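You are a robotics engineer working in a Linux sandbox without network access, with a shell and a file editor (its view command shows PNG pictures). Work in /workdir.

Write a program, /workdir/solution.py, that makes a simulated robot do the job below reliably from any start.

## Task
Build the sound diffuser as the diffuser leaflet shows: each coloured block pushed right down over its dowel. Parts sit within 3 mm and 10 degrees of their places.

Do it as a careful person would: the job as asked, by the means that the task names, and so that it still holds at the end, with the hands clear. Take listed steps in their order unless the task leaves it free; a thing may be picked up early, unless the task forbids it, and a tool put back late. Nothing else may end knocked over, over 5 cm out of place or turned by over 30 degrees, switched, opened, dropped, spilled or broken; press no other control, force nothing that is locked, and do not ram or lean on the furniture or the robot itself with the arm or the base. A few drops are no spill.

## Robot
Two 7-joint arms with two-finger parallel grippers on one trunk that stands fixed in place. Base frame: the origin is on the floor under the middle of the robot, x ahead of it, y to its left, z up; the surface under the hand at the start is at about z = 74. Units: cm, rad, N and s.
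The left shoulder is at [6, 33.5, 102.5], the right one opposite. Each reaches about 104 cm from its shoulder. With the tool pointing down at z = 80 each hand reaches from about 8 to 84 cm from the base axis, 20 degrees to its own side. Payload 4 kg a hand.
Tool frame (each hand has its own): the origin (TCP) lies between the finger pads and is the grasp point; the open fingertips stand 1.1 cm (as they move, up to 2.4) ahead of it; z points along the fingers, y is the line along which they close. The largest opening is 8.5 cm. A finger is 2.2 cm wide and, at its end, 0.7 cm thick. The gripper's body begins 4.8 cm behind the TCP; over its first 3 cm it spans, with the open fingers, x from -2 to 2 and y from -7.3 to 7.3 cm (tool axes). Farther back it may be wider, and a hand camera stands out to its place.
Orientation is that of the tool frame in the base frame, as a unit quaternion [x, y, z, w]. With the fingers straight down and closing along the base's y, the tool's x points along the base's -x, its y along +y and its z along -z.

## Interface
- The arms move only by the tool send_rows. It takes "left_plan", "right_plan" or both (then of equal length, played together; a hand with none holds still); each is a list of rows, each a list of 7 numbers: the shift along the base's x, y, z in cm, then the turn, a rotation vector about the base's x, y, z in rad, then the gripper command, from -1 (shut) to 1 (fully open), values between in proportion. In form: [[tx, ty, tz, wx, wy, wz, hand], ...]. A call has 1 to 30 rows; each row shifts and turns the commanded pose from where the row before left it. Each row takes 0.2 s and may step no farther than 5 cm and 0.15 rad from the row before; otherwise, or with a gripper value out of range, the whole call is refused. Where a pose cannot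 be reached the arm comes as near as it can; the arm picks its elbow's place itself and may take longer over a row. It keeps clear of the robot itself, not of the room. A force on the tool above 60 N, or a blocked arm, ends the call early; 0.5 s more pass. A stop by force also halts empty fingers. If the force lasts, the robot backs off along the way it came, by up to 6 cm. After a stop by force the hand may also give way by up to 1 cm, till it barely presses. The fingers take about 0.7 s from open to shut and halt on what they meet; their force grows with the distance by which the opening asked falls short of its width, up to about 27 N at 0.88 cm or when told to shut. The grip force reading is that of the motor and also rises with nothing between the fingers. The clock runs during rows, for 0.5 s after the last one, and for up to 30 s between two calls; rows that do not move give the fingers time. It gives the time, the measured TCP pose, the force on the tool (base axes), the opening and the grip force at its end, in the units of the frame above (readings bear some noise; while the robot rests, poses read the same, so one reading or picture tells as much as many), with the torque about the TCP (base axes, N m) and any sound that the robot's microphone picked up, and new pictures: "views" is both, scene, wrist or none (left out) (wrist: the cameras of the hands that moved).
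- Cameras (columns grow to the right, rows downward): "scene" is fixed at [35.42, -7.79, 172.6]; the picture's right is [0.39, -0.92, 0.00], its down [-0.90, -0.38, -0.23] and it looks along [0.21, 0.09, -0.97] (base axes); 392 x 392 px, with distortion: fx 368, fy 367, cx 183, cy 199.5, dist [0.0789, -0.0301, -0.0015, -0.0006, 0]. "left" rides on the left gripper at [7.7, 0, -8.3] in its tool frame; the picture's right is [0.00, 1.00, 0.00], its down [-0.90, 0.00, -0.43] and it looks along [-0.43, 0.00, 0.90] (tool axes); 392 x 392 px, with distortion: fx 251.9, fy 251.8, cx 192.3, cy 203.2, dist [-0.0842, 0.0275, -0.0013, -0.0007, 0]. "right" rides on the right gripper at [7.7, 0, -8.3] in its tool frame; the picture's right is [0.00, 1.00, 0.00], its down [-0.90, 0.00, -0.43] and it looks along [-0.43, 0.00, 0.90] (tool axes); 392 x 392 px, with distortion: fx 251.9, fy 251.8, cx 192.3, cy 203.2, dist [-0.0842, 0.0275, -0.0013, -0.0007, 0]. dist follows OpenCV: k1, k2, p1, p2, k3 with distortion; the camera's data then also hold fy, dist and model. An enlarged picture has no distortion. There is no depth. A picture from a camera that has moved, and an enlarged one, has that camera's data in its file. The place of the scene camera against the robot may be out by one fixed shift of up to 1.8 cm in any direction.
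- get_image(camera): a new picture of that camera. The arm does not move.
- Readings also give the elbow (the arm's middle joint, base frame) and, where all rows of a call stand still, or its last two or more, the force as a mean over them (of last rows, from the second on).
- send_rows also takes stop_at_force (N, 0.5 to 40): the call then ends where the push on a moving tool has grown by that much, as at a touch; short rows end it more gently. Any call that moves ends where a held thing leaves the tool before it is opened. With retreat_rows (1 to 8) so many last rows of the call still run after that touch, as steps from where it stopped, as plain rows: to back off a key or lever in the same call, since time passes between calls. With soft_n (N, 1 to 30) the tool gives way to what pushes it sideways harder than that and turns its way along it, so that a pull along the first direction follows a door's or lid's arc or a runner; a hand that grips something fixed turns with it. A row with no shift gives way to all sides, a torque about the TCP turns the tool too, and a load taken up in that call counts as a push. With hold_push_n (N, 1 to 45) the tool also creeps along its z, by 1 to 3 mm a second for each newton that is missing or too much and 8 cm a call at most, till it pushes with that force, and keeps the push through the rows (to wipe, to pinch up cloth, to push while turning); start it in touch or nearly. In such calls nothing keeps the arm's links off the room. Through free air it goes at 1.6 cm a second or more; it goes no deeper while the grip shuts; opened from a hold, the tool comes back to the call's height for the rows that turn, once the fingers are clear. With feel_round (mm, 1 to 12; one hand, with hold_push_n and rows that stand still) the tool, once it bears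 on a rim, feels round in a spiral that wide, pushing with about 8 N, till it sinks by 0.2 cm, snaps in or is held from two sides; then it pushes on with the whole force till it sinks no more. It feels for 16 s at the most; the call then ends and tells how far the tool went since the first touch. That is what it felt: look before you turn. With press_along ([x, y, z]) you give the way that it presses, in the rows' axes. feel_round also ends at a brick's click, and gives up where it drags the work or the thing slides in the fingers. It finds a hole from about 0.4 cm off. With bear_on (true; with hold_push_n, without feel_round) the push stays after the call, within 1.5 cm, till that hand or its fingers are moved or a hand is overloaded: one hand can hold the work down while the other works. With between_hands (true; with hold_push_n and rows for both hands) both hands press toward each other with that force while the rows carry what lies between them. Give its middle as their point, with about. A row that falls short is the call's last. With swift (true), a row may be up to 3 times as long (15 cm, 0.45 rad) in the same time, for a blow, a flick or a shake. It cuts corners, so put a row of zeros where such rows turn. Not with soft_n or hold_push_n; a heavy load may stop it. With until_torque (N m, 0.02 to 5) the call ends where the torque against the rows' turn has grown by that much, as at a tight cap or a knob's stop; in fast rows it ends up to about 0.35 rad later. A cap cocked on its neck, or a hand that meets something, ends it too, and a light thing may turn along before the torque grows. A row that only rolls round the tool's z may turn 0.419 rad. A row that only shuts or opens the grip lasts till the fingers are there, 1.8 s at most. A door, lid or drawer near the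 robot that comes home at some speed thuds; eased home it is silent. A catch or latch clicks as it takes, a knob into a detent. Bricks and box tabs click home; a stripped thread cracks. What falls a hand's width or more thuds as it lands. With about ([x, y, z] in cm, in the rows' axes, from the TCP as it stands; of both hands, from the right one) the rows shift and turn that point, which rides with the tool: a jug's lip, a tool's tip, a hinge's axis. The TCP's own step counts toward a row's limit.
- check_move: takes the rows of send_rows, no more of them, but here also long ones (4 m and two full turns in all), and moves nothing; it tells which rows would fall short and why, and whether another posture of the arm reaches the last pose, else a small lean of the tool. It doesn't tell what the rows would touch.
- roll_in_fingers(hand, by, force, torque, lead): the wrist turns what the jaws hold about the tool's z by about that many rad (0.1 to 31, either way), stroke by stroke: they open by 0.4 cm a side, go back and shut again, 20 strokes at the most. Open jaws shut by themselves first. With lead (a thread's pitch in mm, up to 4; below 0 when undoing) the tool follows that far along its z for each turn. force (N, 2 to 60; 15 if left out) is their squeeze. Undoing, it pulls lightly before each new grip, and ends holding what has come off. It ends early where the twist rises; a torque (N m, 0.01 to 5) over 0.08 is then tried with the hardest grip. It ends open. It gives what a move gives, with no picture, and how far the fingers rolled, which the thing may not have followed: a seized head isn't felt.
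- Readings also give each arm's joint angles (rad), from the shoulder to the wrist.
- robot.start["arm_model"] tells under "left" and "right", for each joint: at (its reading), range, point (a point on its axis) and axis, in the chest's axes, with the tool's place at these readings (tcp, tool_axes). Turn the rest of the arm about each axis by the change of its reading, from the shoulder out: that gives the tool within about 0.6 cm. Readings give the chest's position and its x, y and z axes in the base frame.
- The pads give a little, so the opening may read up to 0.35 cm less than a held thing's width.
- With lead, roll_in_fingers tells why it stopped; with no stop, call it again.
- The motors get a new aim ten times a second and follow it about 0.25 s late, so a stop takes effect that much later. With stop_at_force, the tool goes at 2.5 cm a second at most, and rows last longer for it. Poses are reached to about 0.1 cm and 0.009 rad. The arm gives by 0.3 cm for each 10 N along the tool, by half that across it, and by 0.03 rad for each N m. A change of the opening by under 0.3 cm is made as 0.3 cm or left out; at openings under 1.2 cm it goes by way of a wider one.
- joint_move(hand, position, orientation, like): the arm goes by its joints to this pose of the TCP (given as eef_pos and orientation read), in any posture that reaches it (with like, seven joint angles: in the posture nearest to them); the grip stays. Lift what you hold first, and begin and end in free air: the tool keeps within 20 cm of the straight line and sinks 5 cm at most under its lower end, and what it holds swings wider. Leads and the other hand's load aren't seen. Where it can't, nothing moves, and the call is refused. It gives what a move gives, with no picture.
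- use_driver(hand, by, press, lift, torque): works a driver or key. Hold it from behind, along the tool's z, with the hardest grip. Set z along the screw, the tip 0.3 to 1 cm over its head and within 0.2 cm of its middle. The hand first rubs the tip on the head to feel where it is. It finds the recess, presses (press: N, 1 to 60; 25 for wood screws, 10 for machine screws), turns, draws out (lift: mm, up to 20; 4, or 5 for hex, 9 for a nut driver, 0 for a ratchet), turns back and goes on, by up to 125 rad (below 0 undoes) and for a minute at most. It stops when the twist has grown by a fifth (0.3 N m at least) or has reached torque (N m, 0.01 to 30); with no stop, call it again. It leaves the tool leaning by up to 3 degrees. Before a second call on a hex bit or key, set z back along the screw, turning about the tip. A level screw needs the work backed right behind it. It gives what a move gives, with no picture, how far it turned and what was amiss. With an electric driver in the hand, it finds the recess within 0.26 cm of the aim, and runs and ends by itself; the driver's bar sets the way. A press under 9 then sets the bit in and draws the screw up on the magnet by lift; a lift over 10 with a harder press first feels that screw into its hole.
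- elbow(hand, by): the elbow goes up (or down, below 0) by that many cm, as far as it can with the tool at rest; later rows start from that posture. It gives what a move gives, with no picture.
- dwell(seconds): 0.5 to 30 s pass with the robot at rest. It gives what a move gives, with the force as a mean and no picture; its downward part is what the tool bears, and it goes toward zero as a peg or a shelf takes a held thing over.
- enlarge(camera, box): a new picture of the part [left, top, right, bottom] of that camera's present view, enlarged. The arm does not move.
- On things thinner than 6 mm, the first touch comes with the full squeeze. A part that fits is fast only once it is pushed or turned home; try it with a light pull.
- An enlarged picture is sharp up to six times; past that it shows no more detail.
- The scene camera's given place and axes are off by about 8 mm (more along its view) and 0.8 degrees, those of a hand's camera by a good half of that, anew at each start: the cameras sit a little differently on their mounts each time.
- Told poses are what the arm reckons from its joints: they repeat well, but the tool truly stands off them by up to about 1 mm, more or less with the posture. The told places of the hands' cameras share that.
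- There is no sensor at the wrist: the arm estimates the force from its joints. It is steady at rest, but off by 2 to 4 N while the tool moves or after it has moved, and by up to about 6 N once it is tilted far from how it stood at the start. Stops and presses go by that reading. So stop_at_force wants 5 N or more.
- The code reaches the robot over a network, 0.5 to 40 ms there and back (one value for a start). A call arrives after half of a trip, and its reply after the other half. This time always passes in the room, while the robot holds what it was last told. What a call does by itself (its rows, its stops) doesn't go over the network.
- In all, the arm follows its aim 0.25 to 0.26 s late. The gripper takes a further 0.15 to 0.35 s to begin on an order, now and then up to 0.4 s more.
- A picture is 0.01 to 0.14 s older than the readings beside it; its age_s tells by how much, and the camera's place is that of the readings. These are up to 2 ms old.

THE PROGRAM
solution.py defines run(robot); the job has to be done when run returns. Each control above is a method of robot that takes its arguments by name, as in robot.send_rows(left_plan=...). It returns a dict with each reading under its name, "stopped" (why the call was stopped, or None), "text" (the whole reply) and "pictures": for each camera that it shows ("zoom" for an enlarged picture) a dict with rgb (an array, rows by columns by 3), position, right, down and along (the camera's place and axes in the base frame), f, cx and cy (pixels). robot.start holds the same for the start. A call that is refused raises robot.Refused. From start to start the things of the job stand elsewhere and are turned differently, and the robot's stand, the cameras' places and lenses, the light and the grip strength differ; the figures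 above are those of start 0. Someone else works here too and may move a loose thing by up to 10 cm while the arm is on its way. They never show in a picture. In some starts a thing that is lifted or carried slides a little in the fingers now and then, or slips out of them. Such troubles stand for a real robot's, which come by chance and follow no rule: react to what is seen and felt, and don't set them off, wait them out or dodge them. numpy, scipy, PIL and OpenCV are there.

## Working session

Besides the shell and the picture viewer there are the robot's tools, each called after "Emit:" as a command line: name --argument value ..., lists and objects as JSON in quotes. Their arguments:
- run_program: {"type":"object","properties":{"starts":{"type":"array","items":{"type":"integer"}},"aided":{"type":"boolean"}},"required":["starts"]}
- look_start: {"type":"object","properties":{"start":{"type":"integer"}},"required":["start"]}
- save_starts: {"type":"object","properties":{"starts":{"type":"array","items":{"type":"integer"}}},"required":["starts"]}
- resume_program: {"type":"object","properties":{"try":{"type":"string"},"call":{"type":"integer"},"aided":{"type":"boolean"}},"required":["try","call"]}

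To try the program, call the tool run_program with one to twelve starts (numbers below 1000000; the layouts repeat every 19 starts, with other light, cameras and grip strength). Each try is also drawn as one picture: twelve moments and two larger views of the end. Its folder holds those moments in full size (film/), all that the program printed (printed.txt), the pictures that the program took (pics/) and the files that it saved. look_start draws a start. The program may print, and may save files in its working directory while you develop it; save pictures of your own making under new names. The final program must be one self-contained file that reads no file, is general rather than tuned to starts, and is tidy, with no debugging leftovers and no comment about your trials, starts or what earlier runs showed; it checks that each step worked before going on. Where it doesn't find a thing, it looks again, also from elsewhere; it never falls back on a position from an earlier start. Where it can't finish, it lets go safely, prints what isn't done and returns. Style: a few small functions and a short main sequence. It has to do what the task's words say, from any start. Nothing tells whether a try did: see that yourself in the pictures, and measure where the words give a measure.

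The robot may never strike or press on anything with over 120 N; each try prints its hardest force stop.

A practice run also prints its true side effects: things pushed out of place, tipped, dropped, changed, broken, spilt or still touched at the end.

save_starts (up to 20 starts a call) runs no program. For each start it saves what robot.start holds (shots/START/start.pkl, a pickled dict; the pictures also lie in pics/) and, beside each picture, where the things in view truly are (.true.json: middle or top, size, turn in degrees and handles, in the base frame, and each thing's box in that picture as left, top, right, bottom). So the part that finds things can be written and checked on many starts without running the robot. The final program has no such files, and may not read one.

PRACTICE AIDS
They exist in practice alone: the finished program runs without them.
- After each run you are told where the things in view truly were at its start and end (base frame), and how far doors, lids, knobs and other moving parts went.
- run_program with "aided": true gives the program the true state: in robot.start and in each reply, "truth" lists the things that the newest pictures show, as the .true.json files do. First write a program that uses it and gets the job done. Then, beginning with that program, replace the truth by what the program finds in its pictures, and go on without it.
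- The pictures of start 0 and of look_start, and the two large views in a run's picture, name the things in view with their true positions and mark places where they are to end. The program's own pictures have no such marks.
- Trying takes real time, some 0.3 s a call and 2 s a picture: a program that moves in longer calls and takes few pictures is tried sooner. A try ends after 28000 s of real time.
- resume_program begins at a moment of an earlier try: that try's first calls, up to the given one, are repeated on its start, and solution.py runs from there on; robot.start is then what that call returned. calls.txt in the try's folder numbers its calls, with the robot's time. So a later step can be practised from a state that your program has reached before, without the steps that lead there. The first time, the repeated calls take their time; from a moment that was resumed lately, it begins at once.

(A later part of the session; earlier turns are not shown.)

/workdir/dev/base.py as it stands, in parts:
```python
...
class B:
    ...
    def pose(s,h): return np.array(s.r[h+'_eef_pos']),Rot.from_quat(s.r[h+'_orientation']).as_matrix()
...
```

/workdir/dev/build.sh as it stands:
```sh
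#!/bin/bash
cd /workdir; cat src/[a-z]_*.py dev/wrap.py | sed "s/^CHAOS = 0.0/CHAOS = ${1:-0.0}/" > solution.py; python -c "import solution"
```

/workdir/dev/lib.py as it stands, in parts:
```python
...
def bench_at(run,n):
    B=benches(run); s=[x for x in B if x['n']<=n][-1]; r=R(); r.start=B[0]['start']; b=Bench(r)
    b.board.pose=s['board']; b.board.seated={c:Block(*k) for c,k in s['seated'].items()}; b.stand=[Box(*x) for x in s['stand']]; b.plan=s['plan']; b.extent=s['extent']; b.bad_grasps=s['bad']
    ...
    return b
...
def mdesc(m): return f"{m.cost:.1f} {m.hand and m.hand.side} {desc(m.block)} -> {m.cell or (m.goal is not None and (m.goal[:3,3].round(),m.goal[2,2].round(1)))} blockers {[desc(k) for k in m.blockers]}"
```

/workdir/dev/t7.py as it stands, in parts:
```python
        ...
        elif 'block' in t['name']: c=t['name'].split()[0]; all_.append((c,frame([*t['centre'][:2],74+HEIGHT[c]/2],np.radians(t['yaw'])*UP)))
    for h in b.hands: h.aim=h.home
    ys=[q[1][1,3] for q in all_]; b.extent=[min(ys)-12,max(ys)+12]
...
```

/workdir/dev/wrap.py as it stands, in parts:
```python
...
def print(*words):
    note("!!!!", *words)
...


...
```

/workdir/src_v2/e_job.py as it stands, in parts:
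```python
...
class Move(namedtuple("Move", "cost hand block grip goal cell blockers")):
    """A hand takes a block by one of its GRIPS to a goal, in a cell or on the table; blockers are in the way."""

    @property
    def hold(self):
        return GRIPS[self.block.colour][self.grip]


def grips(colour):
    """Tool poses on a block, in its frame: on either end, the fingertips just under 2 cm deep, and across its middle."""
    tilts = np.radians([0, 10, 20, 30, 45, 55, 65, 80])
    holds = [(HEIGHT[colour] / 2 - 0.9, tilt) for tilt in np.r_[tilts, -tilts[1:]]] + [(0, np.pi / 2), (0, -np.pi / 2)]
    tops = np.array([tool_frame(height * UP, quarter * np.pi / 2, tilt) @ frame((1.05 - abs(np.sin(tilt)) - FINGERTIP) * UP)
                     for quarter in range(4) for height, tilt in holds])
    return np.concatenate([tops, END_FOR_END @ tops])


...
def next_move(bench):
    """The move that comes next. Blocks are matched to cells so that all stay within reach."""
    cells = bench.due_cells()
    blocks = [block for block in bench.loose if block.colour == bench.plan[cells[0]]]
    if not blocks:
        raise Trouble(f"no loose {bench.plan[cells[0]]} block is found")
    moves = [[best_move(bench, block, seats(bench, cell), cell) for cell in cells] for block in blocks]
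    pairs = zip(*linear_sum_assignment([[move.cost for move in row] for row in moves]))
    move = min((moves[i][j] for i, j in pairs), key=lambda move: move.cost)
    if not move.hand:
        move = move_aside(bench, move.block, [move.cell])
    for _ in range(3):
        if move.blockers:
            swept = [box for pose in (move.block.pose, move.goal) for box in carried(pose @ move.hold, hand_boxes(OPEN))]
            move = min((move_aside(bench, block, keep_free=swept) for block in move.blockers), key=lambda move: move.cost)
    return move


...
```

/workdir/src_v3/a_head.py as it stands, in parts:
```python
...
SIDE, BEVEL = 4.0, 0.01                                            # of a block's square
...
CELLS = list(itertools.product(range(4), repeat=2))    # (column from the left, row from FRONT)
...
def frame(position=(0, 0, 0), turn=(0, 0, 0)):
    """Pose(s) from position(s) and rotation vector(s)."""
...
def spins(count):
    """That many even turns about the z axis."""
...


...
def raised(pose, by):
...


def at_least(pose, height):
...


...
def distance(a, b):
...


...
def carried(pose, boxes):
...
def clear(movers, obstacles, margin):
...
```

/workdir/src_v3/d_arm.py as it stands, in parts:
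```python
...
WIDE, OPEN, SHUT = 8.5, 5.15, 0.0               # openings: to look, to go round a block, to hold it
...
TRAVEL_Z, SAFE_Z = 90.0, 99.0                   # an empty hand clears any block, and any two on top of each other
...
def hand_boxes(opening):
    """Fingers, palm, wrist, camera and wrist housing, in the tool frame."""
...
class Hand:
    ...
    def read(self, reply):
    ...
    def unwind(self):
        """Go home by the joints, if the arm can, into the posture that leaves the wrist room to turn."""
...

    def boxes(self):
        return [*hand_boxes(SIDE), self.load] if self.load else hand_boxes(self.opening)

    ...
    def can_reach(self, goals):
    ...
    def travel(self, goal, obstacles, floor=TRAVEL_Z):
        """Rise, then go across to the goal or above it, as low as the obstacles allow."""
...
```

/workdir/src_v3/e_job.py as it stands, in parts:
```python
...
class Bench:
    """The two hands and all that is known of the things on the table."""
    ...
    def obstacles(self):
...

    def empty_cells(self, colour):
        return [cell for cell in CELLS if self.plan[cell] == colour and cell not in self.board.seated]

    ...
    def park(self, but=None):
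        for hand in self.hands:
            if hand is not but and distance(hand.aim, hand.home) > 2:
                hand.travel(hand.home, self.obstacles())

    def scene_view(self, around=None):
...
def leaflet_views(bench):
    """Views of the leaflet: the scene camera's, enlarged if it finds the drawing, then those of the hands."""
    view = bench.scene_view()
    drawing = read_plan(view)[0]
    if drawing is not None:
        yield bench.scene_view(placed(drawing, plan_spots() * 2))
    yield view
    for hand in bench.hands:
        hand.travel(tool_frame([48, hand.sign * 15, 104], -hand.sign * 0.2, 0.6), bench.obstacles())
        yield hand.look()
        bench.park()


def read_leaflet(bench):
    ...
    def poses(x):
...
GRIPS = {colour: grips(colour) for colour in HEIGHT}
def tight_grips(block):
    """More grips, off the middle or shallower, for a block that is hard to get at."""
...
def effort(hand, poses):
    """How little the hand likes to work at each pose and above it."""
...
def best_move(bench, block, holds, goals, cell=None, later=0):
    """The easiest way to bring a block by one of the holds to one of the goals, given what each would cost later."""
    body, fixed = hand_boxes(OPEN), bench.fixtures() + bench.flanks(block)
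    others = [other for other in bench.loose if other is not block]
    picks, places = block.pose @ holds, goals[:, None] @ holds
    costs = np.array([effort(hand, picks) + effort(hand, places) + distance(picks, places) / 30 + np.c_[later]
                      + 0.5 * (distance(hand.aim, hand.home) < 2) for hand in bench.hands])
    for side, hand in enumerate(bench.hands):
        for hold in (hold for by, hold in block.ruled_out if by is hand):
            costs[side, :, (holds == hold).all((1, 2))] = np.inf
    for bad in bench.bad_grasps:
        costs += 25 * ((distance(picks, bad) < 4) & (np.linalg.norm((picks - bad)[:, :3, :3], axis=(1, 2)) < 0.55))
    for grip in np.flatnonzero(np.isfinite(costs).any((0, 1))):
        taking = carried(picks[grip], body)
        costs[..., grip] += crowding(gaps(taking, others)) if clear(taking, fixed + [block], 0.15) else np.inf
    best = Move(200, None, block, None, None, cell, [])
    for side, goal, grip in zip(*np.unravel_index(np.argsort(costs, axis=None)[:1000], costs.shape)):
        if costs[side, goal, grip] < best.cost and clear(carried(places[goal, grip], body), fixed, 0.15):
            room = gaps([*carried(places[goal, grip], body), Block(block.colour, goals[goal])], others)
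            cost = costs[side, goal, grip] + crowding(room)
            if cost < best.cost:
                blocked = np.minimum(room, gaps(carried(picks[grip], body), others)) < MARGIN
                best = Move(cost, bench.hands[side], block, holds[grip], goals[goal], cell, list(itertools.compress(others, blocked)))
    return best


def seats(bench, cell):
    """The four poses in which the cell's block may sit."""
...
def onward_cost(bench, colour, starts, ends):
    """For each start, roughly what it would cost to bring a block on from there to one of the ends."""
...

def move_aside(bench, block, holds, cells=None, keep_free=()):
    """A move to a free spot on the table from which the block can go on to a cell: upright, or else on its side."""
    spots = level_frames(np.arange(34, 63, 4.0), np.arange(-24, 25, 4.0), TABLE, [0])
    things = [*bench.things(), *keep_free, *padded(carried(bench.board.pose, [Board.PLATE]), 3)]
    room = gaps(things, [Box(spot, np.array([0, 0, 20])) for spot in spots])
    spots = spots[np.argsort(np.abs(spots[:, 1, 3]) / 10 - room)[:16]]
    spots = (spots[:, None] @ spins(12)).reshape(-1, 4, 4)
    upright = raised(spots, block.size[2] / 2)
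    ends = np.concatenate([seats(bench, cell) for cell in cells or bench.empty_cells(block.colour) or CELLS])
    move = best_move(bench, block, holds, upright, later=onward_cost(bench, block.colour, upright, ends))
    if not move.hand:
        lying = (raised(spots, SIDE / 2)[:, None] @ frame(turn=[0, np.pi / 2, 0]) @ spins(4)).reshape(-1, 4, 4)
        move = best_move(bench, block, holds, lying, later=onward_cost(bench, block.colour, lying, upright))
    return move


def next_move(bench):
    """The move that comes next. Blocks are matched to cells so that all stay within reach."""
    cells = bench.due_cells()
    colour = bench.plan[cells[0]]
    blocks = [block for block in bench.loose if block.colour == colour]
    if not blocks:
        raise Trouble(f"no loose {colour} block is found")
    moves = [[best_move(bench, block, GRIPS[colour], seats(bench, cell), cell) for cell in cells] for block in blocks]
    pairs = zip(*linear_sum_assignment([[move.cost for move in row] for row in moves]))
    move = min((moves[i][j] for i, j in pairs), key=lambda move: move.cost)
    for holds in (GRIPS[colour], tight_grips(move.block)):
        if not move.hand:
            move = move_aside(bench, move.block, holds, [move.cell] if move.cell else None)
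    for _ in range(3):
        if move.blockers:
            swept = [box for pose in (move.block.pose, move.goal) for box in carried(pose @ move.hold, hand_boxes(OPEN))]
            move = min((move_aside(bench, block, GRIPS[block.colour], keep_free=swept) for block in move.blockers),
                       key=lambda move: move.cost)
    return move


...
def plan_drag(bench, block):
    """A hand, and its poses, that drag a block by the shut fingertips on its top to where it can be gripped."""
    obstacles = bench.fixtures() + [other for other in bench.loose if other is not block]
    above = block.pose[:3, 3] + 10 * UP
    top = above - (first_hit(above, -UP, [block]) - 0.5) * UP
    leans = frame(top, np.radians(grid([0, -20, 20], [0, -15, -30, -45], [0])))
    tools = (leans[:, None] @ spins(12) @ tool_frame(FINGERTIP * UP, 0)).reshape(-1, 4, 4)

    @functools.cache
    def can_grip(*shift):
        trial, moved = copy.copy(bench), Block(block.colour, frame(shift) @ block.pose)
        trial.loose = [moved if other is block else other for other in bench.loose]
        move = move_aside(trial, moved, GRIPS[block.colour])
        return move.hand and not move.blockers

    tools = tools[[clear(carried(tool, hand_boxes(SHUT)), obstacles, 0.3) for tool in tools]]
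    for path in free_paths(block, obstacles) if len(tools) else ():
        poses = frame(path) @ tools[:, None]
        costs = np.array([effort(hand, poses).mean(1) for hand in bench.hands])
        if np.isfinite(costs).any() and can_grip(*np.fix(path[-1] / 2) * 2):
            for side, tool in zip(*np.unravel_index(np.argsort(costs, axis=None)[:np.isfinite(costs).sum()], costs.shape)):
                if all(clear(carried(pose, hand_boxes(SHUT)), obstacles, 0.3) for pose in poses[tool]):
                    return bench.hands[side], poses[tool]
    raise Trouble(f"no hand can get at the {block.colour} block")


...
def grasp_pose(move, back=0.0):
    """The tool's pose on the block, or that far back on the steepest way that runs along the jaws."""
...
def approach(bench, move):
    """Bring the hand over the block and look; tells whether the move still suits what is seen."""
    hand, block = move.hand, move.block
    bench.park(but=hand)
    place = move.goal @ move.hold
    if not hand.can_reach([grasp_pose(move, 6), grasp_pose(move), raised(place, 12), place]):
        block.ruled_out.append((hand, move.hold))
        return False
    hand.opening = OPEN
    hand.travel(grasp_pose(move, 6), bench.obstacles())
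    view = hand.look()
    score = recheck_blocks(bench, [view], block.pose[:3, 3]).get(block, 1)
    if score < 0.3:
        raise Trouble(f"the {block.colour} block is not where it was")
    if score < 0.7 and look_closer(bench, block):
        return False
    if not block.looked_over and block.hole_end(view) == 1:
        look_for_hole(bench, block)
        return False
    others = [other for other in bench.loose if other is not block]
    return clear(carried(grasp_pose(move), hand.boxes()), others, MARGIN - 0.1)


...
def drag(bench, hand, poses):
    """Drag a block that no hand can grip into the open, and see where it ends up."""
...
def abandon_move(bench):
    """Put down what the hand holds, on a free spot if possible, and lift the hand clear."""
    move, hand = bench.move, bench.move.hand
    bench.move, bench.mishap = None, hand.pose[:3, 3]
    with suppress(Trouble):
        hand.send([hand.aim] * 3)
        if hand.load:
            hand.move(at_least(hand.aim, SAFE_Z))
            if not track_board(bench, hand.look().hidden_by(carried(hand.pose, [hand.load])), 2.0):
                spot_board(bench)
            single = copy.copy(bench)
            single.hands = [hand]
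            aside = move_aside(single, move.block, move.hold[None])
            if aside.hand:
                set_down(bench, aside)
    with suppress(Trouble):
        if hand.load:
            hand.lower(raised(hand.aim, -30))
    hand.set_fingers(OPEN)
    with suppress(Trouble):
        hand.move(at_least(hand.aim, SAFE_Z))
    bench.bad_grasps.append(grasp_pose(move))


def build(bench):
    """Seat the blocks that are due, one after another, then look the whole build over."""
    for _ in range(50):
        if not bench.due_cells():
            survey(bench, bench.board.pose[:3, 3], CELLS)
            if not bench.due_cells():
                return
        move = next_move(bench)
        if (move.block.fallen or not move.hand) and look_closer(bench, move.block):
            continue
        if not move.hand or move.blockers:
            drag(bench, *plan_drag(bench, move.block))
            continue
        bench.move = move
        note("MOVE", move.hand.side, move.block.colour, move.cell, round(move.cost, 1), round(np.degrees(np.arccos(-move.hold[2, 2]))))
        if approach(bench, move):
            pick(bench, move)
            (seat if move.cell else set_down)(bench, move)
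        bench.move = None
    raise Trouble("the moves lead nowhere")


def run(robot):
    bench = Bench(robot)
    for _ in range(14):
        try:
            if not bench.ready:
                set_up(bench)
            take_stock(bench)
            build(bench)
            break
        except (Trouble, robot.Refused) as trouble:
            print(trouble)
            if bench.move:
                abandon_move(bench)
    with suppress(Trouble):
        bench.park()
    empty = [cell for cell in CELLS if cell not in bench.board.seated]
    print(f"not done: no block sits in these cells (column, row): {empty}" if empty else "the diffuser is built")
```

```bash
cd /workdir && python - <<'E'
p='src/e_job.py'; s=open(p).read()
def rep(a,b):
    global s
    assert s.count(a)==1,(s.count(a),a)
    s=s.replace(a,b)
rep('''            if hand is not but and distance(hand.aim, hand.home) > 2:
                hand.travel(hand.home, self.obstacles())
''','''            if hand is not but:
                hand.park(self.obstacles())
''')
rep('''    def empty_cells(self, colour):''','''    def distrust(self, poses):
        """What each tool pose costs for being like those that went wrong."""
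        return sum(25 * ((distance(poses, bad) < 4) & (np.linalg.norm((poses - bad)[:, :3, :3], axis=(1, 2)) < 0.55))
                   for bad in self.bad_grasps)

    def empty_cells(self, colour):''')
rep('''                      + 0.5 * (distance(hand.aim, hand.home) < 2) for hand in bench.hands])
''','''                      + 0.5 * hand.parked for hand in bench.hands]) + bench.distrust(picks)
''')
rep('''    for bad in bench.bad_grasps:
        costs += 25 * ((distance(picks, bad) < 4) & (np.linalg.norm((picks - bad)[:, :3, :3], axis=(1, 2)) < 0.55))
''','')
rep('''def move_aside(bench, block, holds, cells=None, keep_free=()):''','''def move_aside(bench, block, cells=None, keep_free=(), hold=None):''')
rep('''    upright = raised(spots, block.size[2] / 2)
    ends = np.concatenate([seats(bench, cell) for cell in cells or bench.empty_cells(block.colour) or CELLS])
    move = best_move(bench, block, holds, upright, later=onward_cost(bench, block.colour, upright, ends))
    if not move.hand:
        lying = (raised(spots, SIDE / 2)[:, None] @ frame(turn=[0, np.pi / 2, 0]) @ spins(4)).reshape(-1, 4, 4)
        move = best_move(bench, block, holds, lying, later=onward_cost(bench, block.colour, lying, upright))
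    return move
''','''    upright = raised(spots, block.size[2] / 2)
    lying = (raised(spots, SIDE / 2)[:, None] @ frame(turn=[0, np.pi / 2, 0]) @ spins(4)).reshape(-1, 4, 4)
    seated = np.concatenate([seats(bench, cell) for cell in cells or bench.empty_cells(block.colour) or CELLS])
    choices = (GRIPS[block.colour], tight_grips(block)) if hold is None else (hold[None],)
    for holds, (goals, ends) in itertools.product(choices, ((upright, seated), (lying, upright))):
        move = best_move(bench, block, holds, goals, later=onward_cost(bench, block.colour, goals, ends))
        if move.hand:
            break
    return move
''')
rep('''    for holds in (GRIPS[colour], tight_grips(move.block)):
        if not move.hand:
            move = move_aside(bench, move.block, holds, [move.cell] if move.cell else None)
''','''    if not move.hand or move.blockers and move.block.fallen:
        move = min(move, move_aside(bench, move.block, [move.cell]), key=lambda move: move.cost)
''')
rep('''            move = min((move_aside(bench, block, GRIPS[block.colour], keep_free=swept) for block in move.blockers),
                       key=lambda move: move.cost)
''','''            move = min((move_aside(bench, block, keep_free=swept) for block in move.blockers), key=lambda move: move.cost)
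''')
rep('''        move = move_aside(trial, moved, GRIPS[block.colour])
''','''        move = move_aside(trial, moved)
''')
rep('''        costs = np.array([effort(hand, poses).mean(1) for hand in bench.hands])
''','''        costs = np.array([effort(hand, poses).mean(1) for hand in bench.hands]) + bench.distrust(tools)
''')
rep('''                if all(clear(carried(pose, hand_boxes(SHUT)), obstacles, 0.3) for pose in poses[tool]):
                    return bench.hands[side], poses[tool]
''','''                hand, way = bench.hands[side], poses[tool]
                if all(clear(carried(pose, hand_boxes(SHUT)), obstacles, 0.3) for pose in way) \\
                        and hand.can_reach([raised(way[0], 8), *way[::4]]):
                    return hand, way
''')
rep('''    if not hand.can_reach([grasp_pose(move, 6), grasp_pose(move), raised(place, 12), place]):
        block.ruled_out.append((hand, move.hold))
        return False
''','''    if not hand.can_reach([grasp_pose(move, 6), grasp_pose(move), raised(place, 12), place]):
        if hand.parked:
            block.ruled_out.append((hand, move.hold))
        bench.park()
        return False
''')
rep('''    bench.park(but=hand)
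    hand.opening = SHUT
''','''    bench.bad_grasps.append(poses[0])
    hand.opening = SHUT
''')
rep('''            drag(bench, *plan_drag(bench, move.block))
''','''            bench.park()
            drag(bench, *plan_drag(bench, move.block))
''')
rep('''move_aside(single, move.block, move.hold[None])''','''move_aside(single, move.block, hold=move.hold)''')
rep('''    for _ in range(50):''','''    for _ in range(70):''')
rep('''    bench = Bench(robot)
    for _ in range(14):
        try:
''','''    bench, setbacks = Bench(robot), []
    while setbacks.count(len(bench.board.seated)) < 8:
        try:
''')
rep('''            print(trouble)
''','''            print(trouble)
            setbacks.append(len(bench.board.seated))
''')
open(p,'w').write(s)

p='src/d_arm.py'; s=open(p).read()
rep('''    def boxes(self):''','''    @property
    def parked(self):
        return distance(self.aim, self.home) < 2

    def park(self, obstacles):
        try:
            if not self.parked:
                self.travel(self.home, obstacles)
        except Trouble:
            self.move(at_least(self.aim, SAFE_Z + 4))
            self.unwind()

    def boxes(self):''')
open(p,'w').write(s)
E
cat > dev/t14.py <<'E'
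exec(open('/workdir/dev/lib.py').read())
for run,n in (('17:22',329),('17:22',207),('17:23',337),('17:23',188)):
    b=bench_at(run,n); t=time.time(); print(mdesc(next_move(b)),round(time.time()-t,1))
b=bench_at('17:22',329); y=[k for k in b.loose if k.pose[1,3]<-25][0]; print(mdesc(move_aside(b,y)))
E
python dev/t14.py
```

```text
14.1 right yellow[ 64.5 -21.9  76. ] ax[-0.3  1.  -0. ] -> (array([ 50., -16.,  75.]), np.float64(1.0)) blockers [] 0.1
12.1 right yellow[ 64.5 -21.9  76. ] ax[ 0.3 -1.   0. ] -> (0, 3) blockers [] 0.0
12.5 left yellow[42.  -7.8 76. ] ax[-0.5  0.9 -0. ] -> (array([ 38., -20.,  75.]), np.float64(1.0)) blockers [] 0.1
6.4 right yellow[69.7 -2.3 77.2] ax[-0.  -0.5  0.9] -> (array([ 42., -12.,  75.]), np.float64(1.0)) blockers [] 0.3
5.3 right white[ 83.  -29.4  79. ] ax[-0.  0.  1.] -> (array([ 50., -16.,  79.]), np.float64(1.0)) blockers []
```

```bash
cd /workdir && (timeout 500 python dev/t7.py 0 1 2 3 4 5 6 7 8 9 > /tmp/o1 2>&1 & timeout 500 python dev/t7.py 10 11 12 13 14 15 16 17 18 > /tmp/o2 2>&1; wait); sed -i 's/^    for h in b.hands: h.aim=h.home$/    for h in b.hands: h.aim=h.home; h.can_reach=lambda g:True/' dev/t7.py; tail -5 /tmp/o1 /tmp/o2 2>/dev/null || (tail -n 5 /tmp/o1; tail -n 5 /tmp/o2)
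```

```text
    t0=time.time(); h,P=plan_drag(b,m.block)
                        ~~~~~~~~~^^^^^^^^^^^
  File "<string>", line 1176, in plan_drag
  File "<string>", line 701, in can_reach
AttributeError: 'R' object has no attribute 'check_move'
    t0=time.time(); h,P=plan_drag(b,m.block)
                        ~~~~~~~~~^^^^^^^^^^^
  File "<string>", line 1176, in plan_drag
  File "<string>", line 701, in can_reach
AttributeError: 'R' object has no attribute 'check_move'
```

```bash
cd /workdir && (timeout 550 python dev/t7.py 0 1 2 3 4 5 6 7 8 9 > /tmp/o1 2>&1 & timeout 550 python dev/t7.py 10 11 12 13 14 15 16 17 18 > /tmp/o2 2>&1; wait); cat /tmp/o1 /tmp/o2 | cut -c1-200
```

```text
0 white [75. 32.] axis [ 1.  -0.1] None ['shove[-3. -3.]1s', 'wl', 'wS'] reach 6 stand-ok 6 board-ok 6
0 white [77. 15.] axis [-0.1  1. ] None ['shove[-3.  3.]0s', 'wS'] reach 4 stand-ok 0 board-ok 4
1 teal [78. 10.] axis [ 0. -1.] None ['shove[-6.  5.]7s', 'wu', 'tS'] reach 1 stand-ok 0 board-ok 1
1 teal [76. 10.] axis [ 0. -1.] None ['shove[-3.  3.]3s', 'wu', 'tS'] reach 4 stand-ok 0 board-ok 4
2 white [78.  4.] axis [ 0.2 -1. ] None ['shove[-3.  2.]0s', 'wl', 'wS'] reach 4 stand-ok 0 board-ok 4
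3 white [ 81. -26.] axis [ 0.1 -1. ] None ['shove[-7.  1.]6s', 'wl', 'wS'] reach 0 stand-ok 0 board-ok 0
5 white [73. 11.] axis [1.  0.1] None ['shove[1. 4.]0s', 'wl', 'wS'] reach 6 stand-ok 6 board-ok 0
8 teal [81. -9.] axis [-0.  1.] None ['shove[-14. -11.]22s', 'tS'] reach 0 stand-ok 0 board-ok 0
9 teal [ 78. -14.] axis [ 0.2 -1. ] None ['shove[-3.  2.]0s', 'tl', 'tS'] reach 2 stand-ok 0 board-ok 2
9 white [78. 32.] axis [-0.1  1. ] None ['shove[-3.  2.]1s', 'wS'] reach 0 stand-ok 0 board-ok 0
teal (array([1, 2, 3]), array([28, 47,  5]))
white (array([1, 2, 3]), array([24, 32,  4]))
11 teal [77. -1.] axis [-0.2  1. ] None ['shove[-3. -6.]6s', 'tS'] reach 3 stand-ok 0 board-ok 3
11 white [ 78. -20.] axis [0.2 1. ] None ['shove[-2.  3.]1s', 'wl', 'wS'] reach 4 stand-ok 0 board-ok 4
13 white [ 75. -13.] axis [-1.  -0.2] None ['shove[-3. -2.]1s', 'wl', 'wS'] reach 6 stand-ok 6 board-ok 0
14 white [ 80. -23.] axis [ 0.1 -1. ] None ['shove[-7.  2.]5s', 'wS'] reach 0 stand-ok 0 board-ok 0
14 white [ 80. -20.] axis [ 0.3 -0.9] None ['shove[-8. -1.]4s', 'wl', 'wS'] reach 2 stand-ok 2 board-ok 0
15 white [84. 22.] axis [0. 1.] None ['shove[-9.  0.]16s', 'wS'] reach 0 stand-ok 0 board-ok 0
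16 white [77. 14.] axis [-0.4 -0.9] None ['shove[-1.  4.]1s', 'wS'] reach 1 stand-ok 1 board-ok 0
17 white [77. 19.] axis [0.3 0.9] None ['shove[-3.  3.]2s', 'wl', 'wS'] reach 2 stand-ok 2 board-ok 0
17 white [ 74. -15.] axis [-0.3  1. ] None ['shove[-4.  0.]1s', 'wl', 'wS'] reach 4 stand-ok 4 board-ok 0
18 white [75. 17.] axis [-0.1 -1. ] None ['shove[-3.  3.]1s', 'wS'] reach 2 stand-ok 2 board-ok 0
teal (array([1, 2, 3]), array([24, 43,  5]))
white (array([1, 2, 3]), array([21, 28,  5]))
```

```bash
cd /workdir && dev/build.sh 0.05
```

```text
(no output)
```

Emit:
run_program --starts '[22,23,36,39,40,41,42,43,44,45]' --aided true

```text
start 22: the program ran to its end; ended at 1020 s after 615 calls; force stops 0; side effects: none; picture: runs/018_start22/film.png
truly, at the start (base frame, cm): diffuser backboard middle [68.5, -10.3, 75.3], turned -179.0 degrees; yellow block middle [55.2, 15.9, 75.2], turned -112.0 degrees; yellow block middle [56.0, 6.0, 75.2], turned -90.0 degrees; yellow block middle [55.2, -24.9, 75.2], turned -94.0 degrees; yellow block middle [51.1, -35.5, 75.2], turned 116.0 degrees; red block middle [62.9, 15.4, 76.5], turned -88.0 degrees; red block middle [54.7, -8.6, 76.5], turned -109.0 degrees; red block middle [62.2, -25.5, 76.5], turned -86.0 degrees; red block middle [64.6, -34.4, 76.5], turned -111.0 degrees; teal block middle [70.3, 13.3, 77.7], turned -84.0 degrees; teal block middle [70.0, 5.9, 77.7], turned -92.0 degrees; teal block middle [72.1, -24.3, 77.7], turned -88.0 degrees; teal block middle [72.4, -37.1, 77.7], turned 10.0 degrees; white block middle [74.8, 20.5, 79.0], turned 28.0 degrees; white block middle [82.0, 3.7, 79.0], turned -91.0 degrees; white block middle [82.7, -22.1, 79.0], turned -63.0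 degrees
truly, at the end (base frame, cm): diffuser backboard middle [68.3, -10.3, 75.3], turned -179.0 degrees; yellow block middle [70.4, -8.9, 76.4], turned -89.0 degrees; yellow block middle [62.0, -4.9, 76.4], turned -89.0 degrees; yellow block middle [66.3, -13.1, 76.4], turned -89.0 degrees; yellow block middle [74.6, -17.1, 76.4], turned -179.0 degrees; red block middle [74.5, -4.6, 77.7], turned -89.0 degrees; red block middle [66.2, -8.9, 77.7], turned -89.0 degrees; red block middle [62.2, -17.3, 77.7], turned -89.0 degrees; red block middle [70.5, -13.0, 77.7], turned -89.0 degrees; teal block middle [66.2, -4.8, 78.9], turned -89.0 degrees; teal block middle [74.5, -8.8, 78.9], turned -89.0 degrees; teal block middle [62.1, -13.1, 78.9], turned -89.0 degrees; teal block middle [70.6, -17.2, 78.9], turned 91.0 degrees; white block middle [62.1, -9.0, 80.2], turned 1.0 degrees; white block middle [70.3, -4.7, 80.2], turned -89.0 degrees; white block middle [66.3, -17.2, 80.2], turned 91.0 degrees
85s the fingers missed the yellow block
173s the yellow block slipped out of the fingers
306s the yellow block slipped out of the fingers
440s the red block slipped out of the fingers
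680s the white block slipped out of the fingers
733s the white block slipped out of the fingers
1020s the diffuser is built
done 1019.9 cpu 122 calls 616

start 23: the program ran to its end; ended at 1124 s after 713 calls; force stops 0; side effects: none; picture: runs/018_start23/film.png
truly, at the start (base frame, cm): diffuser backboard middle [67.2, -1.5, 75.3], turned 174.0 degrees; yellow block middle [50.8, 25.6, 75.2], turned -72.0 degrees; yellow block middle [50.9, 15.9, 75.2], turned -101.0 degrees; yellow block middle [46.4, -11.3, 75.2], turned -81.0 degrees; yellow block middle [47.4, -24.0, 75.2], turned -138.0 degrees; red block middle [60.3, 25.1, 76.5], turned -142.0 degrees; red block middle [49.4, 3.0, 76.5], turned -84.0 degrees; red block middle [58.7, -16.7, 76.5], turned -85.0 degrees; red block middle [60.4, -26.9, 76.5], turned -94.0 degrees; teal block middle [67.8, 23.8, 77.7], turned -103.0 degrees; teal block middle [65.5, 15.5, 77.7], turned -102.0 degrees; teal block middle [66.0, -16.4, 77.7], turned -120.0 degrees; teal block middle [66.6, -29.5, 77.7], turned -108.0 degrees; white block middle [75.0, 23.3, 79.0], turned -110.0 degrees; white block middle [77.2, 14.7, 79.0], turned -87.0 degrees; white block middle [75.8, -16.3, 79.0], turned -101.0 degrees
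truly, at the end (base frame, cm): diffuser backboard middle [67.1, -1.5, 75.3], turned 175.0 degrees; yellow block middle [61.4, 4.6, 76.4], turned -92.0 degrees; yellow block middle [69.3, -0.3, 76.4], turned -96.0 degrees; yellow block middle [72.6, -8.9, 76.4], turned -96.0 degrees; yellow block middle [64.8, -4.0, 76.4], turned -96.0 degrees; red block middle [73.8, 3.5, 77.7], turned 174.0 degrees; red block middle [65.1, 0.1, 77.7], turned -96.0 degrees; red block middle [60.2, -7.7, 77.7], turned -95.0 degrees; red block middle [68.9, -4.4, 77.7], turned -96.0 degrees; teal block middle [73.4, -0.7, 78.9], turned 174.0 degrees; teal block middle [65.5, 4.2, 78.9], turned -95.0 degrees; teal block middle [60.6, -3.6, 78.9], turned -96.0 degrees; teal block middle [68.5, -8.5, 78.9], turned -96.0 degrees; white block middle [61.0, 0.5, 80.2], turned 84.0 degrees; white block middle [50.0, 17.2, 76.0], turned 47.0 degrees; white block middle [73.0, -4.8, 80.2], turned -96.0 degrees
388s the teal block slipped out of the fingers
561s the white block slipped out of the fingers
711s the white block slipped out of the fingers
768s the white block slipped out of the fingers
835s the right hand did not get where it should: None
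918s the right hand did not get where it should: None
966s the right hand did not get where it should: None
1015s the right hand did not get where it should: None
1063s the right hand did not get where it should: None
1116s the right hand did not get where it should: None
1124s not done: no block sits in these cells (column, row): [(1, 0)]
done 1124.0 cpu 149 calls 714

start 36: the program ran to its end; ended at 776 s after 479 calls; force stops 0; side effects: none; picture: runs/018_start36/film.png
truly, at the start (base frame, cm): diffuser backboard middle [67.0, 0.2, 75.3], turned 89.0 degrees; yellow block middle [43.7, 22.9, 75.2], turned -142.0 degrees; yellow block middle [42.6, 4.4, 75.2], turned -78.0 degrees; yellow block middle [50.3, -11.4, 75.2], turned 147.0 degrees; yellow block middle [43.3, -19.4, 75.2], turned -58.0 degrees; red block middle [66.3, 24.8, 76.5], turned -90.0 degrees; red block middle [57.5, 18.2, 76.5], turned -97.0 degrees; red block middle [58.8, -15.4, 76.5], turned -104.0 degrees; red block middle [58.4, -28.3, 76.5], turned -118.0 degrees; teal block middle [72.2, 23.6, 77.7], turned -12.0 degrees; teal block middle [67.2, 13.4, 77.7], turned -79.0 degrees; teal block middle [67.0, -14.5, 77.7], turned -115.0 degrees; teal block middle [66.0, -25.1, 77.7], turned -94.0 degrees; white block middle [78.5, 21.7, 79.0], turned -87.0 degrees; white block middle [74.0, 13.9, 79.0], turned -93.0 degrees; white block middle [74.2, -14.7, 79.0], turned -83.0 degrees
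truly, at the end (base frame, cm): diffuser backboard middle [66.5, 0.0, 75.3], turned 89.0 degrees; yellow block middle [72.2, 6.1, 76.4], turned 179.0 degrees; yellow block middle [63.8, 2.1, 76.4], turned -91.0 degrees; yellow block middle [59.5, -6.1, 76.4], turned 179.0 degrees; yellow block middle [67.9, -2.0, 76.4], turned -91.0 degrees; red block middle [68.0, 2.1, 77.7], turned -90.0 degrees; red block middle [59.7, 6.4, 77.7], turned -90.0 degrees; red block middle [63.8, -2.0, 77.7], turned -91.0 degrees; red block middle [71.9, -6.2, 77.7], turned -1.0 degrees; teal block middle [72.1, 2.0, 78.9], turned 0.0 degrees; teal block middle [63.8, 6.3, 78.9], turned -90.0 degrees; teal block middle [59.6, -2.0, 78.9], turned -90.0 degrees; teal block middle [67.8, -6.2, 78.9], turned -91.0 degrees; white block middle [68.0, 6.2, 80.2], turned -91.0 degrees; white block middle [59.6, 2.2, 80.2], turned -90.0 degrees; white block middle [63.6, -6.2, 80.2], turned -91.0 degrees
119s the fingers missed the yellow block
292s the red block slipped out of the fingers
776s the diffuser is built
done 776.0 cpu 74 calls 480

start 39: the program ran to its end; ended at 921 s after 560 calls; force stops 0; side effects: none; picture: runs/018_start39/film.png
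truly, at the start (base frame, cm): diffuser backboard middle [56.1, -7.2, 75.3], turned -179.0 degrees; yellow block middle [61.3, 17.0, 75.2], turned -107.0 degrees; yellow block middle [41.8, 2.7, 75.2], turned -84.0 degrees; yellow block middle [41.0, -12.2, 75.2], turned -61.0 degrees; yellow block middle [40.2, -20.1, 75.2], turned -87.0 degrees; red block middle [65.4, 10.2, 76.5], turned -68.0 degrees; red block middle [57.8, 10.5, 76.5], turned 91.0 degrees; red block middle [58.0, -21.5, 76.5], turned -99.0 degrees; red block middle [59.9, -33.8, 76.5], turned -86.0 degrees; teal block middle [63.8, 24.1, 77.7], turned -27.0 degrees; teal block middle [76.6, 9.2, 77.7], turned -118.0 degrees; teal block middle [65.3, -22.9, 77.7], turned -95.0 degrees; teal block middle [67.1, -34.0, 77.7], turned -63.0 degrees; white block middle [83.3, 21.9, 79.0], turned 132.0 degrees; white block middle [71.0, -3.6, 79.0], turned -79.0 degrees; white block middle [73.2, -11.5, 79.0], turned -108.0 degrees
truly, at the end (base frame, cm): diffuser backboard middle [56.0, -7.2, 75.3], turned -179.0 degrees; yellow block middle [49.7, -1.8, 76.4], turned -179.0 degrees; yellow block middle [58.1, -5.8, 76.4], turned -89.0 degrees; yellow block middle [54.0, -10.1, 76.4], turned -89.0 degrees; yellow block middle [62.4, -14.0, 76.4], turned -90.0 degrees; red block middle [49.9, -14.2, 77.7], turned 1.0 degrees; red block middle [54.0, -5.9, 77.7], turned 91.0 degrees; red block middle [58.1, -10.0, 77.7], turned -89.0 degrees; red block middle [62.1, -1.6, 77.7], turned -89.0 degrees; teal block middle [53.8, -1.8, 78.9], turned -179.0 degrees; teal block middle [62.2, -5.8, 78.9], turned -89.0 degrees; teal block middle [58.2, -14.1, 78.9], turned -89.0 degrees; teal block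 middle [49.9, -10.1, 78.9], turned 2.0 degrees; white block middle [58.0, -1.6, 80.2], turned 91.0 degrees; white block middle [49.8, -6.0, 80.2], turned 0.0 degrees; white block middle [62.3, -9.9, 80.2], turned -89.0 degrees
120s the yellow block slipped out of the fingers
259s the red block slipped out of the fingers
406s the red block slipped out of the fingers
597s the teal block slipped out of the fingers
759s the white block slipped out of the fingers
921s the diffuser is built
done 920.7 cpu 126 calls 561

start 40: the program ran to its end; ended at 555 s after 343 calls; force stops 0; side effects: none; picture: runs/018_start40/film.png
truly, at the start (base frame, cm): diffuser backboard middle [48.2, 0.3, 75.3], turned -90.0 degrees; yellow block middle [53.1, 30.3, 75.2], turned 149.0 degrees; yellow block middle [55.5, 13.4, 75.2], turned -88.0 degrees; yellow block middle [48.5, -16.8, 75.2], turned -63.0 degrees; yellow block middle [51.5, -28.7, 75.2], turned -79.0 degrees; red block middle [49.9, 20.5, 76.5], turned 156.0 degrees; red block middle [62.6, 1.1, 76.5], turned -89.0 degrees; red block middle [68.9, -18.4, 76.5], turned -126.0 degrees; red block middle [60.7, -19.5, 76.5], turned -92.0 degrees; teal block middle [62.6, 22.1, 77.7], turned -78.0 degrees; teal block middle [67.1, 10.8, 77.7], turned -114.0 degrees; teal block middle [66.6, -5.5, 77.7], turned 161.0 degrees; teal block middle [75.8, -22.3, 77.7], turned -95.0 degrees; white block middle [74.8, 23.7, 79.0], turned -75.0 degrees; white block middle [77.0, 2.7, 79.0], turned -64.0 degrees; white block middle [75.9, -8.7, 79.0], turned -109.0 degrees
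truly, at the end (base frame, cm): diffuser backboard middle [48.0, 0.4, 75.3], turned -90.0 degrees; yellow block middle [46.6, 2.5, 76.4], turned 90.0 degrees; yellow block middle [55.0, 6.6, 76.4], turned -90.0 degrees; yellow block middle [42.5, -5.8, 76.4], turned -90.0 degrees; yellow block middle [50.8, -1.7, 76.4], turned -90.0 degrees; red block middle [42.5, 6.6, 77.7], turned 180.0 degrees; red block middle [50.8, 2.4, 77.7], turned 180.0 degrees; red block middle [54.9, -5.9, 77.7], turned -91.0 degrees; red block middle [46.6, -1.7, 77.7], turned -90.0 degrees; teal block middle [46.7, 6.6, 78.9], turned -91.0 degrees; teal block middle [55.0, 2.4, 78.9], turned 180.0 degrees; teal block middle [42.5, -1.7, 78.9], turned 179.0 degrees; teal block middle [50.8, -5.8, 78.9], turned -90.0 degrees; white block middle [42.5, 2.5, 80.2], turned -91.0 degrees; white block middle [50.8, 6.6, 80.2], turned -91.0 degrees; white block middle [54.9, -1.7, 80.2], turned -90.0 degrees
556s the diffuser is built
done 555.5 cpu 51 calls 344

start 41: the program ran to its end; ended at 1079 s after 624 calls; force stops 0; side effects: none; picture: runs/018_start41/film.png
truly, at the start (base frame, cm): diffuser backboard middle [68.5, -10.3, 75.3], turned -179.0 degrees; yellow block middle [55.2, 15.9, 75.2], turned -112.0 degrees; yellow block middle [56.0, 6.0, 75.2], turned -90.0 degrees; yellow block middle [55.2, -24.9, 75.2], turned -94.0 degrees; yellow block middle [51.1, -35.5, 75.2], turned 116.0 degrees; red block middle [62.9, 15.4, 76.5], turned -88.0 degrees; red block middle [54.7, -8.6, 76.5], turned -109.0 degrees; red block middle [62.2, -25.5, 76.5], turned -86.0 degrees; red block middle [64.6, -34.4, 76.5], turned -111.0 degrees; teal block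 middle [70.3, 13.3, 77.7], turned -84.0 degrees; teal block middle [70.0, 5.9, 77.7], turned -92.0 degrees; teal block middle [72.1, -24.3, 77.7], turned -88.0 degrees; teal block middle [72.4, -37.1, 77.7], turned 10.0 degrees; white block middle [74.8, 20.5, 79.0], turned 28.0 degrees; white block middle [82.0, 3.7, 79.0], turned -91.0 degrees; white block middle [82.7, -22.1, 79.0], turned -63.0 degrees
truly, at the end (base frame, cm): diffuser backboard middle [68.6, -10.3, 75.3], turned -179.0 degrees; yellow block middle [70.6, -8.8, 76.4], turned -89.0 degrees; yellow block middle [62.3, -4.8, 76.4], turned -90.0 degrees; yellow block middle [74.9, -17.2, 76.4], turned -89.0 degrees; yellow block middle [66.5, -13.0, 76.4], turned 1.0 degrees; red block middle [74.7, -4.7, 77.7], turned -90.0 degrees; red block middle [66.5, -8.9, 77.7], turned -89.0 degrees; red block middle [62.4, -17.2, 77.7], turned -89.0 degrees; red block middle [70.7, -13.0, 77.7], turned -89.0 degrees; teal block middle [66.4, -4.7, 78.9], turned -89.0 degrees; teal block middle [62.3, -13.1, 78.9], turned -90.0 degrees; teal block middle [74.8, -8.8, 78.9], turned 1.0 degrees; teal block middle [70.7, -17.1, 78.9], turned 0.0 degrees; white block middle [62.3, -8.9, 80.2], turned 1.0 degrees; white block middle [70.6, -4.7, 80.2], turned -89.0 degrees; white block middle [74.8, -12.9, 80.2], turned -89.0 degrees
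129s the yellow block slipped out of the fingers
184s the yellow block slipped out of the fingers
375s the teal block slipped out of the fingers
565s the teal block slipped out of the fingers
718s the right hand did not get where it should: None
1079s the diffuser is built
done 1079.0 cpu 154 calls 625

start 42: the program ran to its end; ended at 762 s after 447 calls; force stops 0; side effects: none; picture: runs/018_start42/film.png
truly, at the start (base frame, cm): diffuser backboard middle [67.2, -1.6, 75.3], turned 174.0 degrees; yellow block middle [50.8, 25.6, 75.2], turned -72.0 degrees; yellow block middle [50.9, 15.9, 75.2], turned -101.0 degrees; yellow block middle [46.4, -11.3, 75.2], turned -81.0 degrees; yellow block middle [47.4, -24.0, 75.2], turned -138.0 degrees; red block middle [60.3, 25.1, 76.5], turned -142.0 degrees; red block middle [49.4, 3.0, 76.5], turned -84.0 degrees; red block middle [58.7, -16.7, 76.5], turned -85.0 degrees; red block middle [60.4, -27.0, 76.5], turned -94.0 degrees; teal block middle [67.8, 23.8, 77.7], turned -103.0 degrees; teal block middle [65.5, 15.4, 77.7], turned -102.0 degrees; teal block middle [65.9, -16.4, 77.7], turned -120.0 degrees; teal block middle [66.6, -29.5, 77.7], turned -108.0 degrees; white block middle [75.0, 23.2, 79.0], turned -110.0 degrees; white block middle [77.2, 14.6, 79.0], turned -87.0 degrees; white block middle [75.8, -16.3, 79.0], turned -101.0 degrees
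truly, at the end (base frame, cm): diffuser backboard middle [67.0, -1.6, 75.3], turned 174.0 degrees; yellow block middle [61.3, 4.6, 76.4], turned -96.0 degrees; yellow block middle [72.5, -9.1, 76.4], turned -96.0 degrees; yellow block middle [69.1, -0.4, 76.4], turned -95.0 degrees; yellow block middle [64.6, -4.1, 76.4], turned -6.0 degrees; red block middle [73.7, 3.3, 77.7], turned 175.0 degrees; red block middle [65.0, 0.0, 77.7], turned -95.0 degrees; red block middle [60.1, -7.8, 77.7], turned -96.0 degrees; red block middle [68.8, -4.5, 77.7], turned -96.0 degrees; teal block middle [73.3, -0.8, 78.9], turned -96.0 degrees; teal block middle [65.4, 4.1, 78.9], turned -95.0 degrees; teal block middle [60.5, -3.8, 78.9], turned -95.0 degrees; teal block middle [68.4, -8.7, 78.9], turned -96.0 degrees; white block middle [60.9, 0.4, 80.2], turned -94.0 degrees; white block middle [69.5, 3.7, 80.2], turned -95.0 degrees; white block middle [72.9, -5.0, 80.2], turned -96.0 degrees
108s the yellow block slipped out of the fingers
645s the white block slipped out of the fingers
762s the diffuser is built
done 761.9 cpu 90 calls 448

start 43: the program ran to its end; ended at 672 s after 399 calls; force stops 0; side effects: none; picture: runs/018_start43/film.png
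truly, at the start (base frame, cm): diffuser backboard middle [72.7, -2.7, 75.3], turned 87.0 degrees; yellow block middle [38.5, 13.2, 75.2], turned -97.0 degrees; yellow block middle [49.5, 8.2, 75.2], turned -4.0 degrees; yellow block middle [40.8, -10.0, 75.2], turned -75.0 degrees; yellow block middle [48.7, -30.2, 75.2], turned 154.0 degrees; red block middle [57.4, 28.8, 76.5], turned -128.0 degrees; red block middle [58.8, 16.0, 76.5], turned -89.0 degrees; red block middle [55.9, -9.8, 76.5], turned -91.0 degrees; red block middle [58.0, -22.1, 76.5], turned -87.0 degrees; teal block middle [70.2, 24.9, 77.7], turned -94.0 degrees; teal block middle [65.8, 16.4, 77.7], turned -116.0 degrees; teal block middle [65.4, -16.4, 77.7], turned -96.0 degrees; teal block middle [67.4, -27.8, 77.7], turned -65.0 degrees; white block middle [76.8, 21.0, 79.0], turned 171.0 degrees; white block middle [73.9, 14.6, 79.0], turned -101.0 degrees; white block middle [75.1, -17.3, 79.0], turned -121.0 degrees
truly, at the end (base frame, cm): diffuser backboard middle [72.6, -2.7, 75.3], turned 87.0 degrees; yellow block middle [70.0, -0.5, 76.4], turned -93.0 degrees; yellow block middle [78.5, 3.2, 76.4], turned -4.0 degrees; yellow block middle [73.9, -4.9, 76.4], turned -93.0 degrees; yellow block middle [65.3, -8.6, 76.4], turned 87.0 degrees; red block middle [66.0, 3.9, 77.7], turned 176.0 degrees; red block middle [74.1, -0.8, 77.7], turned -93.0 degrees; red block middle [69.7, -4.6, 77.7], turned -94.0 degrees; red block middle [77.7, -9.3, 77.7], turned -93.0 degrees; teal block middle [70.2, 3.6, 78.9], turned -94.0 degrees; teal block middle [78.2, -0.9, 78.9], turned -93.0 degrees; teal block middle [65.5, -4.4, 78.9], turned -93.0 degrees; teal block middle [73.6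, -9.0, 78.9], turned -3.0 degrees; white block middle [74.3, 3.4, 80.2], turned 177.0 degrees; white block middle [65.8, -0.3, 80.2], turned -93.0 degrees; white block middle [78.0, -5.1, 80.2], turned -4.0 degrees
526s the white block slipped out of the fingers
672s the diffuser is built
done 671.6 cpu 71 calls 400

start 44: the program ran to its end; ended at 677 s after 409 calls; force stops 0; side effects: none; picture: runs/018_start44/film.png
truly, at the start (base frame, cm): diffuser backboard middle [64.0, -1.2, 75.3], turned 175.0 degrees; yellow block middle [42.2, 21.9, 75.2], turned -15.0 degrees; yellow block middle [50.1, 16.8, 75.2], turned -95.0 degrees; yellow block middle [47.9, -8.3, 75.2], turned -66.0 degrees; yellow block middle [50.0, -34.1, 75.2], turned -43.0 degrees; red block middle [58.6, 22.8, 76.5], turned -80.0 degrees; red block middle [47.0, 3.9, 76.5], turned -72.0 degrees; red block middle [59.0, -16.7, 76.5], turned -83.0 degrees; red block middle [49.5, -23.4, 76.5], turned -97.0 degrees; teal block middle [66.5, 24.0, 77.7], turned -104.0 degrees; teal block middle [66.4, 16.0, 77.7], turned -94.0 degrees; teal block middle [65.6, -17.4, 77.7], turned -95.0 degrees; teal block middle [67.6, -24.3, 77.7], turned -94.0 degrees; white block middle [78.7, 27.1, 79.0], turned -137.0 degrees; white block middle [74.3, 14.6, 79.0], turned -115.0 degrees; white block middle [78.1, -19.4, 79.0], turned -92.0 degrees
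truly, at the end (base frame, cm): diffuser backboard middle [63.8, -1.1, 75.3], turned 175.0 degrees; yellow block middle [58.0, 4.9, 76.4], turned -6.0 degrees; yellow block middle [66.0, 0.1, 76.4], turned -96.0 degrees; yellow block middle [61.5, -3.7, 76.4], turned -96.0 degrees; yellow block middle [69.4, -8.6, 76.4], turned -95.0 degrees; red block middle [70.5, 3.8, 77.7], turned -95.0 degrees; red block middle [61.8, 0.4, 77.7], turned -96.0 degrees; red block middle [65.6, -4.1, 77.7], turned -95.0 degrees; red block middle [57.0, -7.5, 77.7], turned -95.0 degrees; teal block middle [62.2, 4.5, 78.9], turned 175.0 degrees; teal block middle [70.1, -0.3, 78.9], turned -95.0 degrees; teal block middle [65.2, -8.2, 78.9], turned -5.0 degrees; teal block middle [57.4, -3.4, 78.9], turned -5.0 degrees; white block middle [66.3, 4.1, 80.2], turned 175.0 degrees; white block middle [57.7, 0.8, 80.2], turned 175.0 degrees; white block middle [69.8, -4.5, 80.2], turned -96.0 degrees
188s the red block slipped out of the fingers
385s the teal block slipped out of the fingers
677s the diffuser is built
done 677.1 cpu 71 calls 410

start 45: the program ran to its end; ended at 828 s after 505 calls; force stops 0; side effects: none; picture: runs/018_start45/film.png
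truly, at the start (base frame, cm): diffuser backboard middle [66.0, -1.4, 75.3], turned -85.0 degrees; yellow block middle [44.2, 17.7, 75.2], turned -67.0 degrees; yellow block middle [52.8, 18.8, 75.2], turned -119.0 degrees; yellow block middle [51.8, -18.6, 75.2], turned -83.0 degrees; yellow block middle [52.3, -24.7, 75.2], turned -178.0 degrees; red block middle [65.2, 29.4, 76.5], turned -1.0 degrees; red block middle [47.4, 3.0, 76.5], turned -105.0 degrees; red block middle [58.7, -21.1, 76.5], turned -99.0 degrees; red block middle [64.8, -25.3, 76.5], turned -172.0 degrees; teal block middle [67.9, 22.4, 77.7], turned -91.0 degrees; teal block middle [68.8, 15.5, 77.7], turned -84.0 degrees; teal block middle [70.9, -17.3, 77.7], turned -106.0 degrees; teal block middle [72.0, -26.7, 77.7], turned -69.0 degrees; white block middle [75.4, 24.6, 79.0], turned -71.0 degrees; white block middle [76.4, 15.5, 79.0], turned -106.0 degrees; white block middle [77.5, -19.4, 79.0], turned -106.0 degrees
truly, at the end (base frame, cm): diffuser backboard middle [66.0, -1.4, 75.3], turned -85.0 degrees; yellow block middle [64.4, 0.6, 76.4], turned -85.0 degrees; yellow block middle [72.3, 5.4, 76.4], turned -85.0 degrees; yellow block middle [68.9, -3.2, 76.4], turned -85.0 degrees; yellow block middle [61.0, -8.1, 76.4], turned -175.0 degrees; red block middle [59.9, 4.3, 77.7], turned -85.0 degrees; red block middle [64.8, -3.6, 77.7], turned -86.0 degrees; red block middle [68.6, 0.9, 77.7], turned -85.0 degrees; red block middle [73.4, -7.0, 77.7], turned -175.0 degrees; teal block middle [72.7, 1.3, 78.9], turned -175.0 degrees; teal block middle [64.0, 4.7, 78.9], turned -85.0 degrees; teal block middle [69.3, -7.3, 78.9], turned 6.0 degrees; teal block middle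 [60.7, -4.0, 78.9], turned 4.0 degrees; white block middle [60.3, 0.2, 80.2], turned -85.0 degrees; white block middle [68.2, 5.1, 80.2], turned -85.0 degrees; white block middle [73.0, -2.9, 80.2], turned -85.0 degrees
306s the teal block slipped out of the fingers
449s the teal block slipped out of the fingers
590s the white block slipped out of the fingers
676s the white block slipped out of the fingers
828s the diffuser is built
done 827.8 cpu 103 calls 506
```

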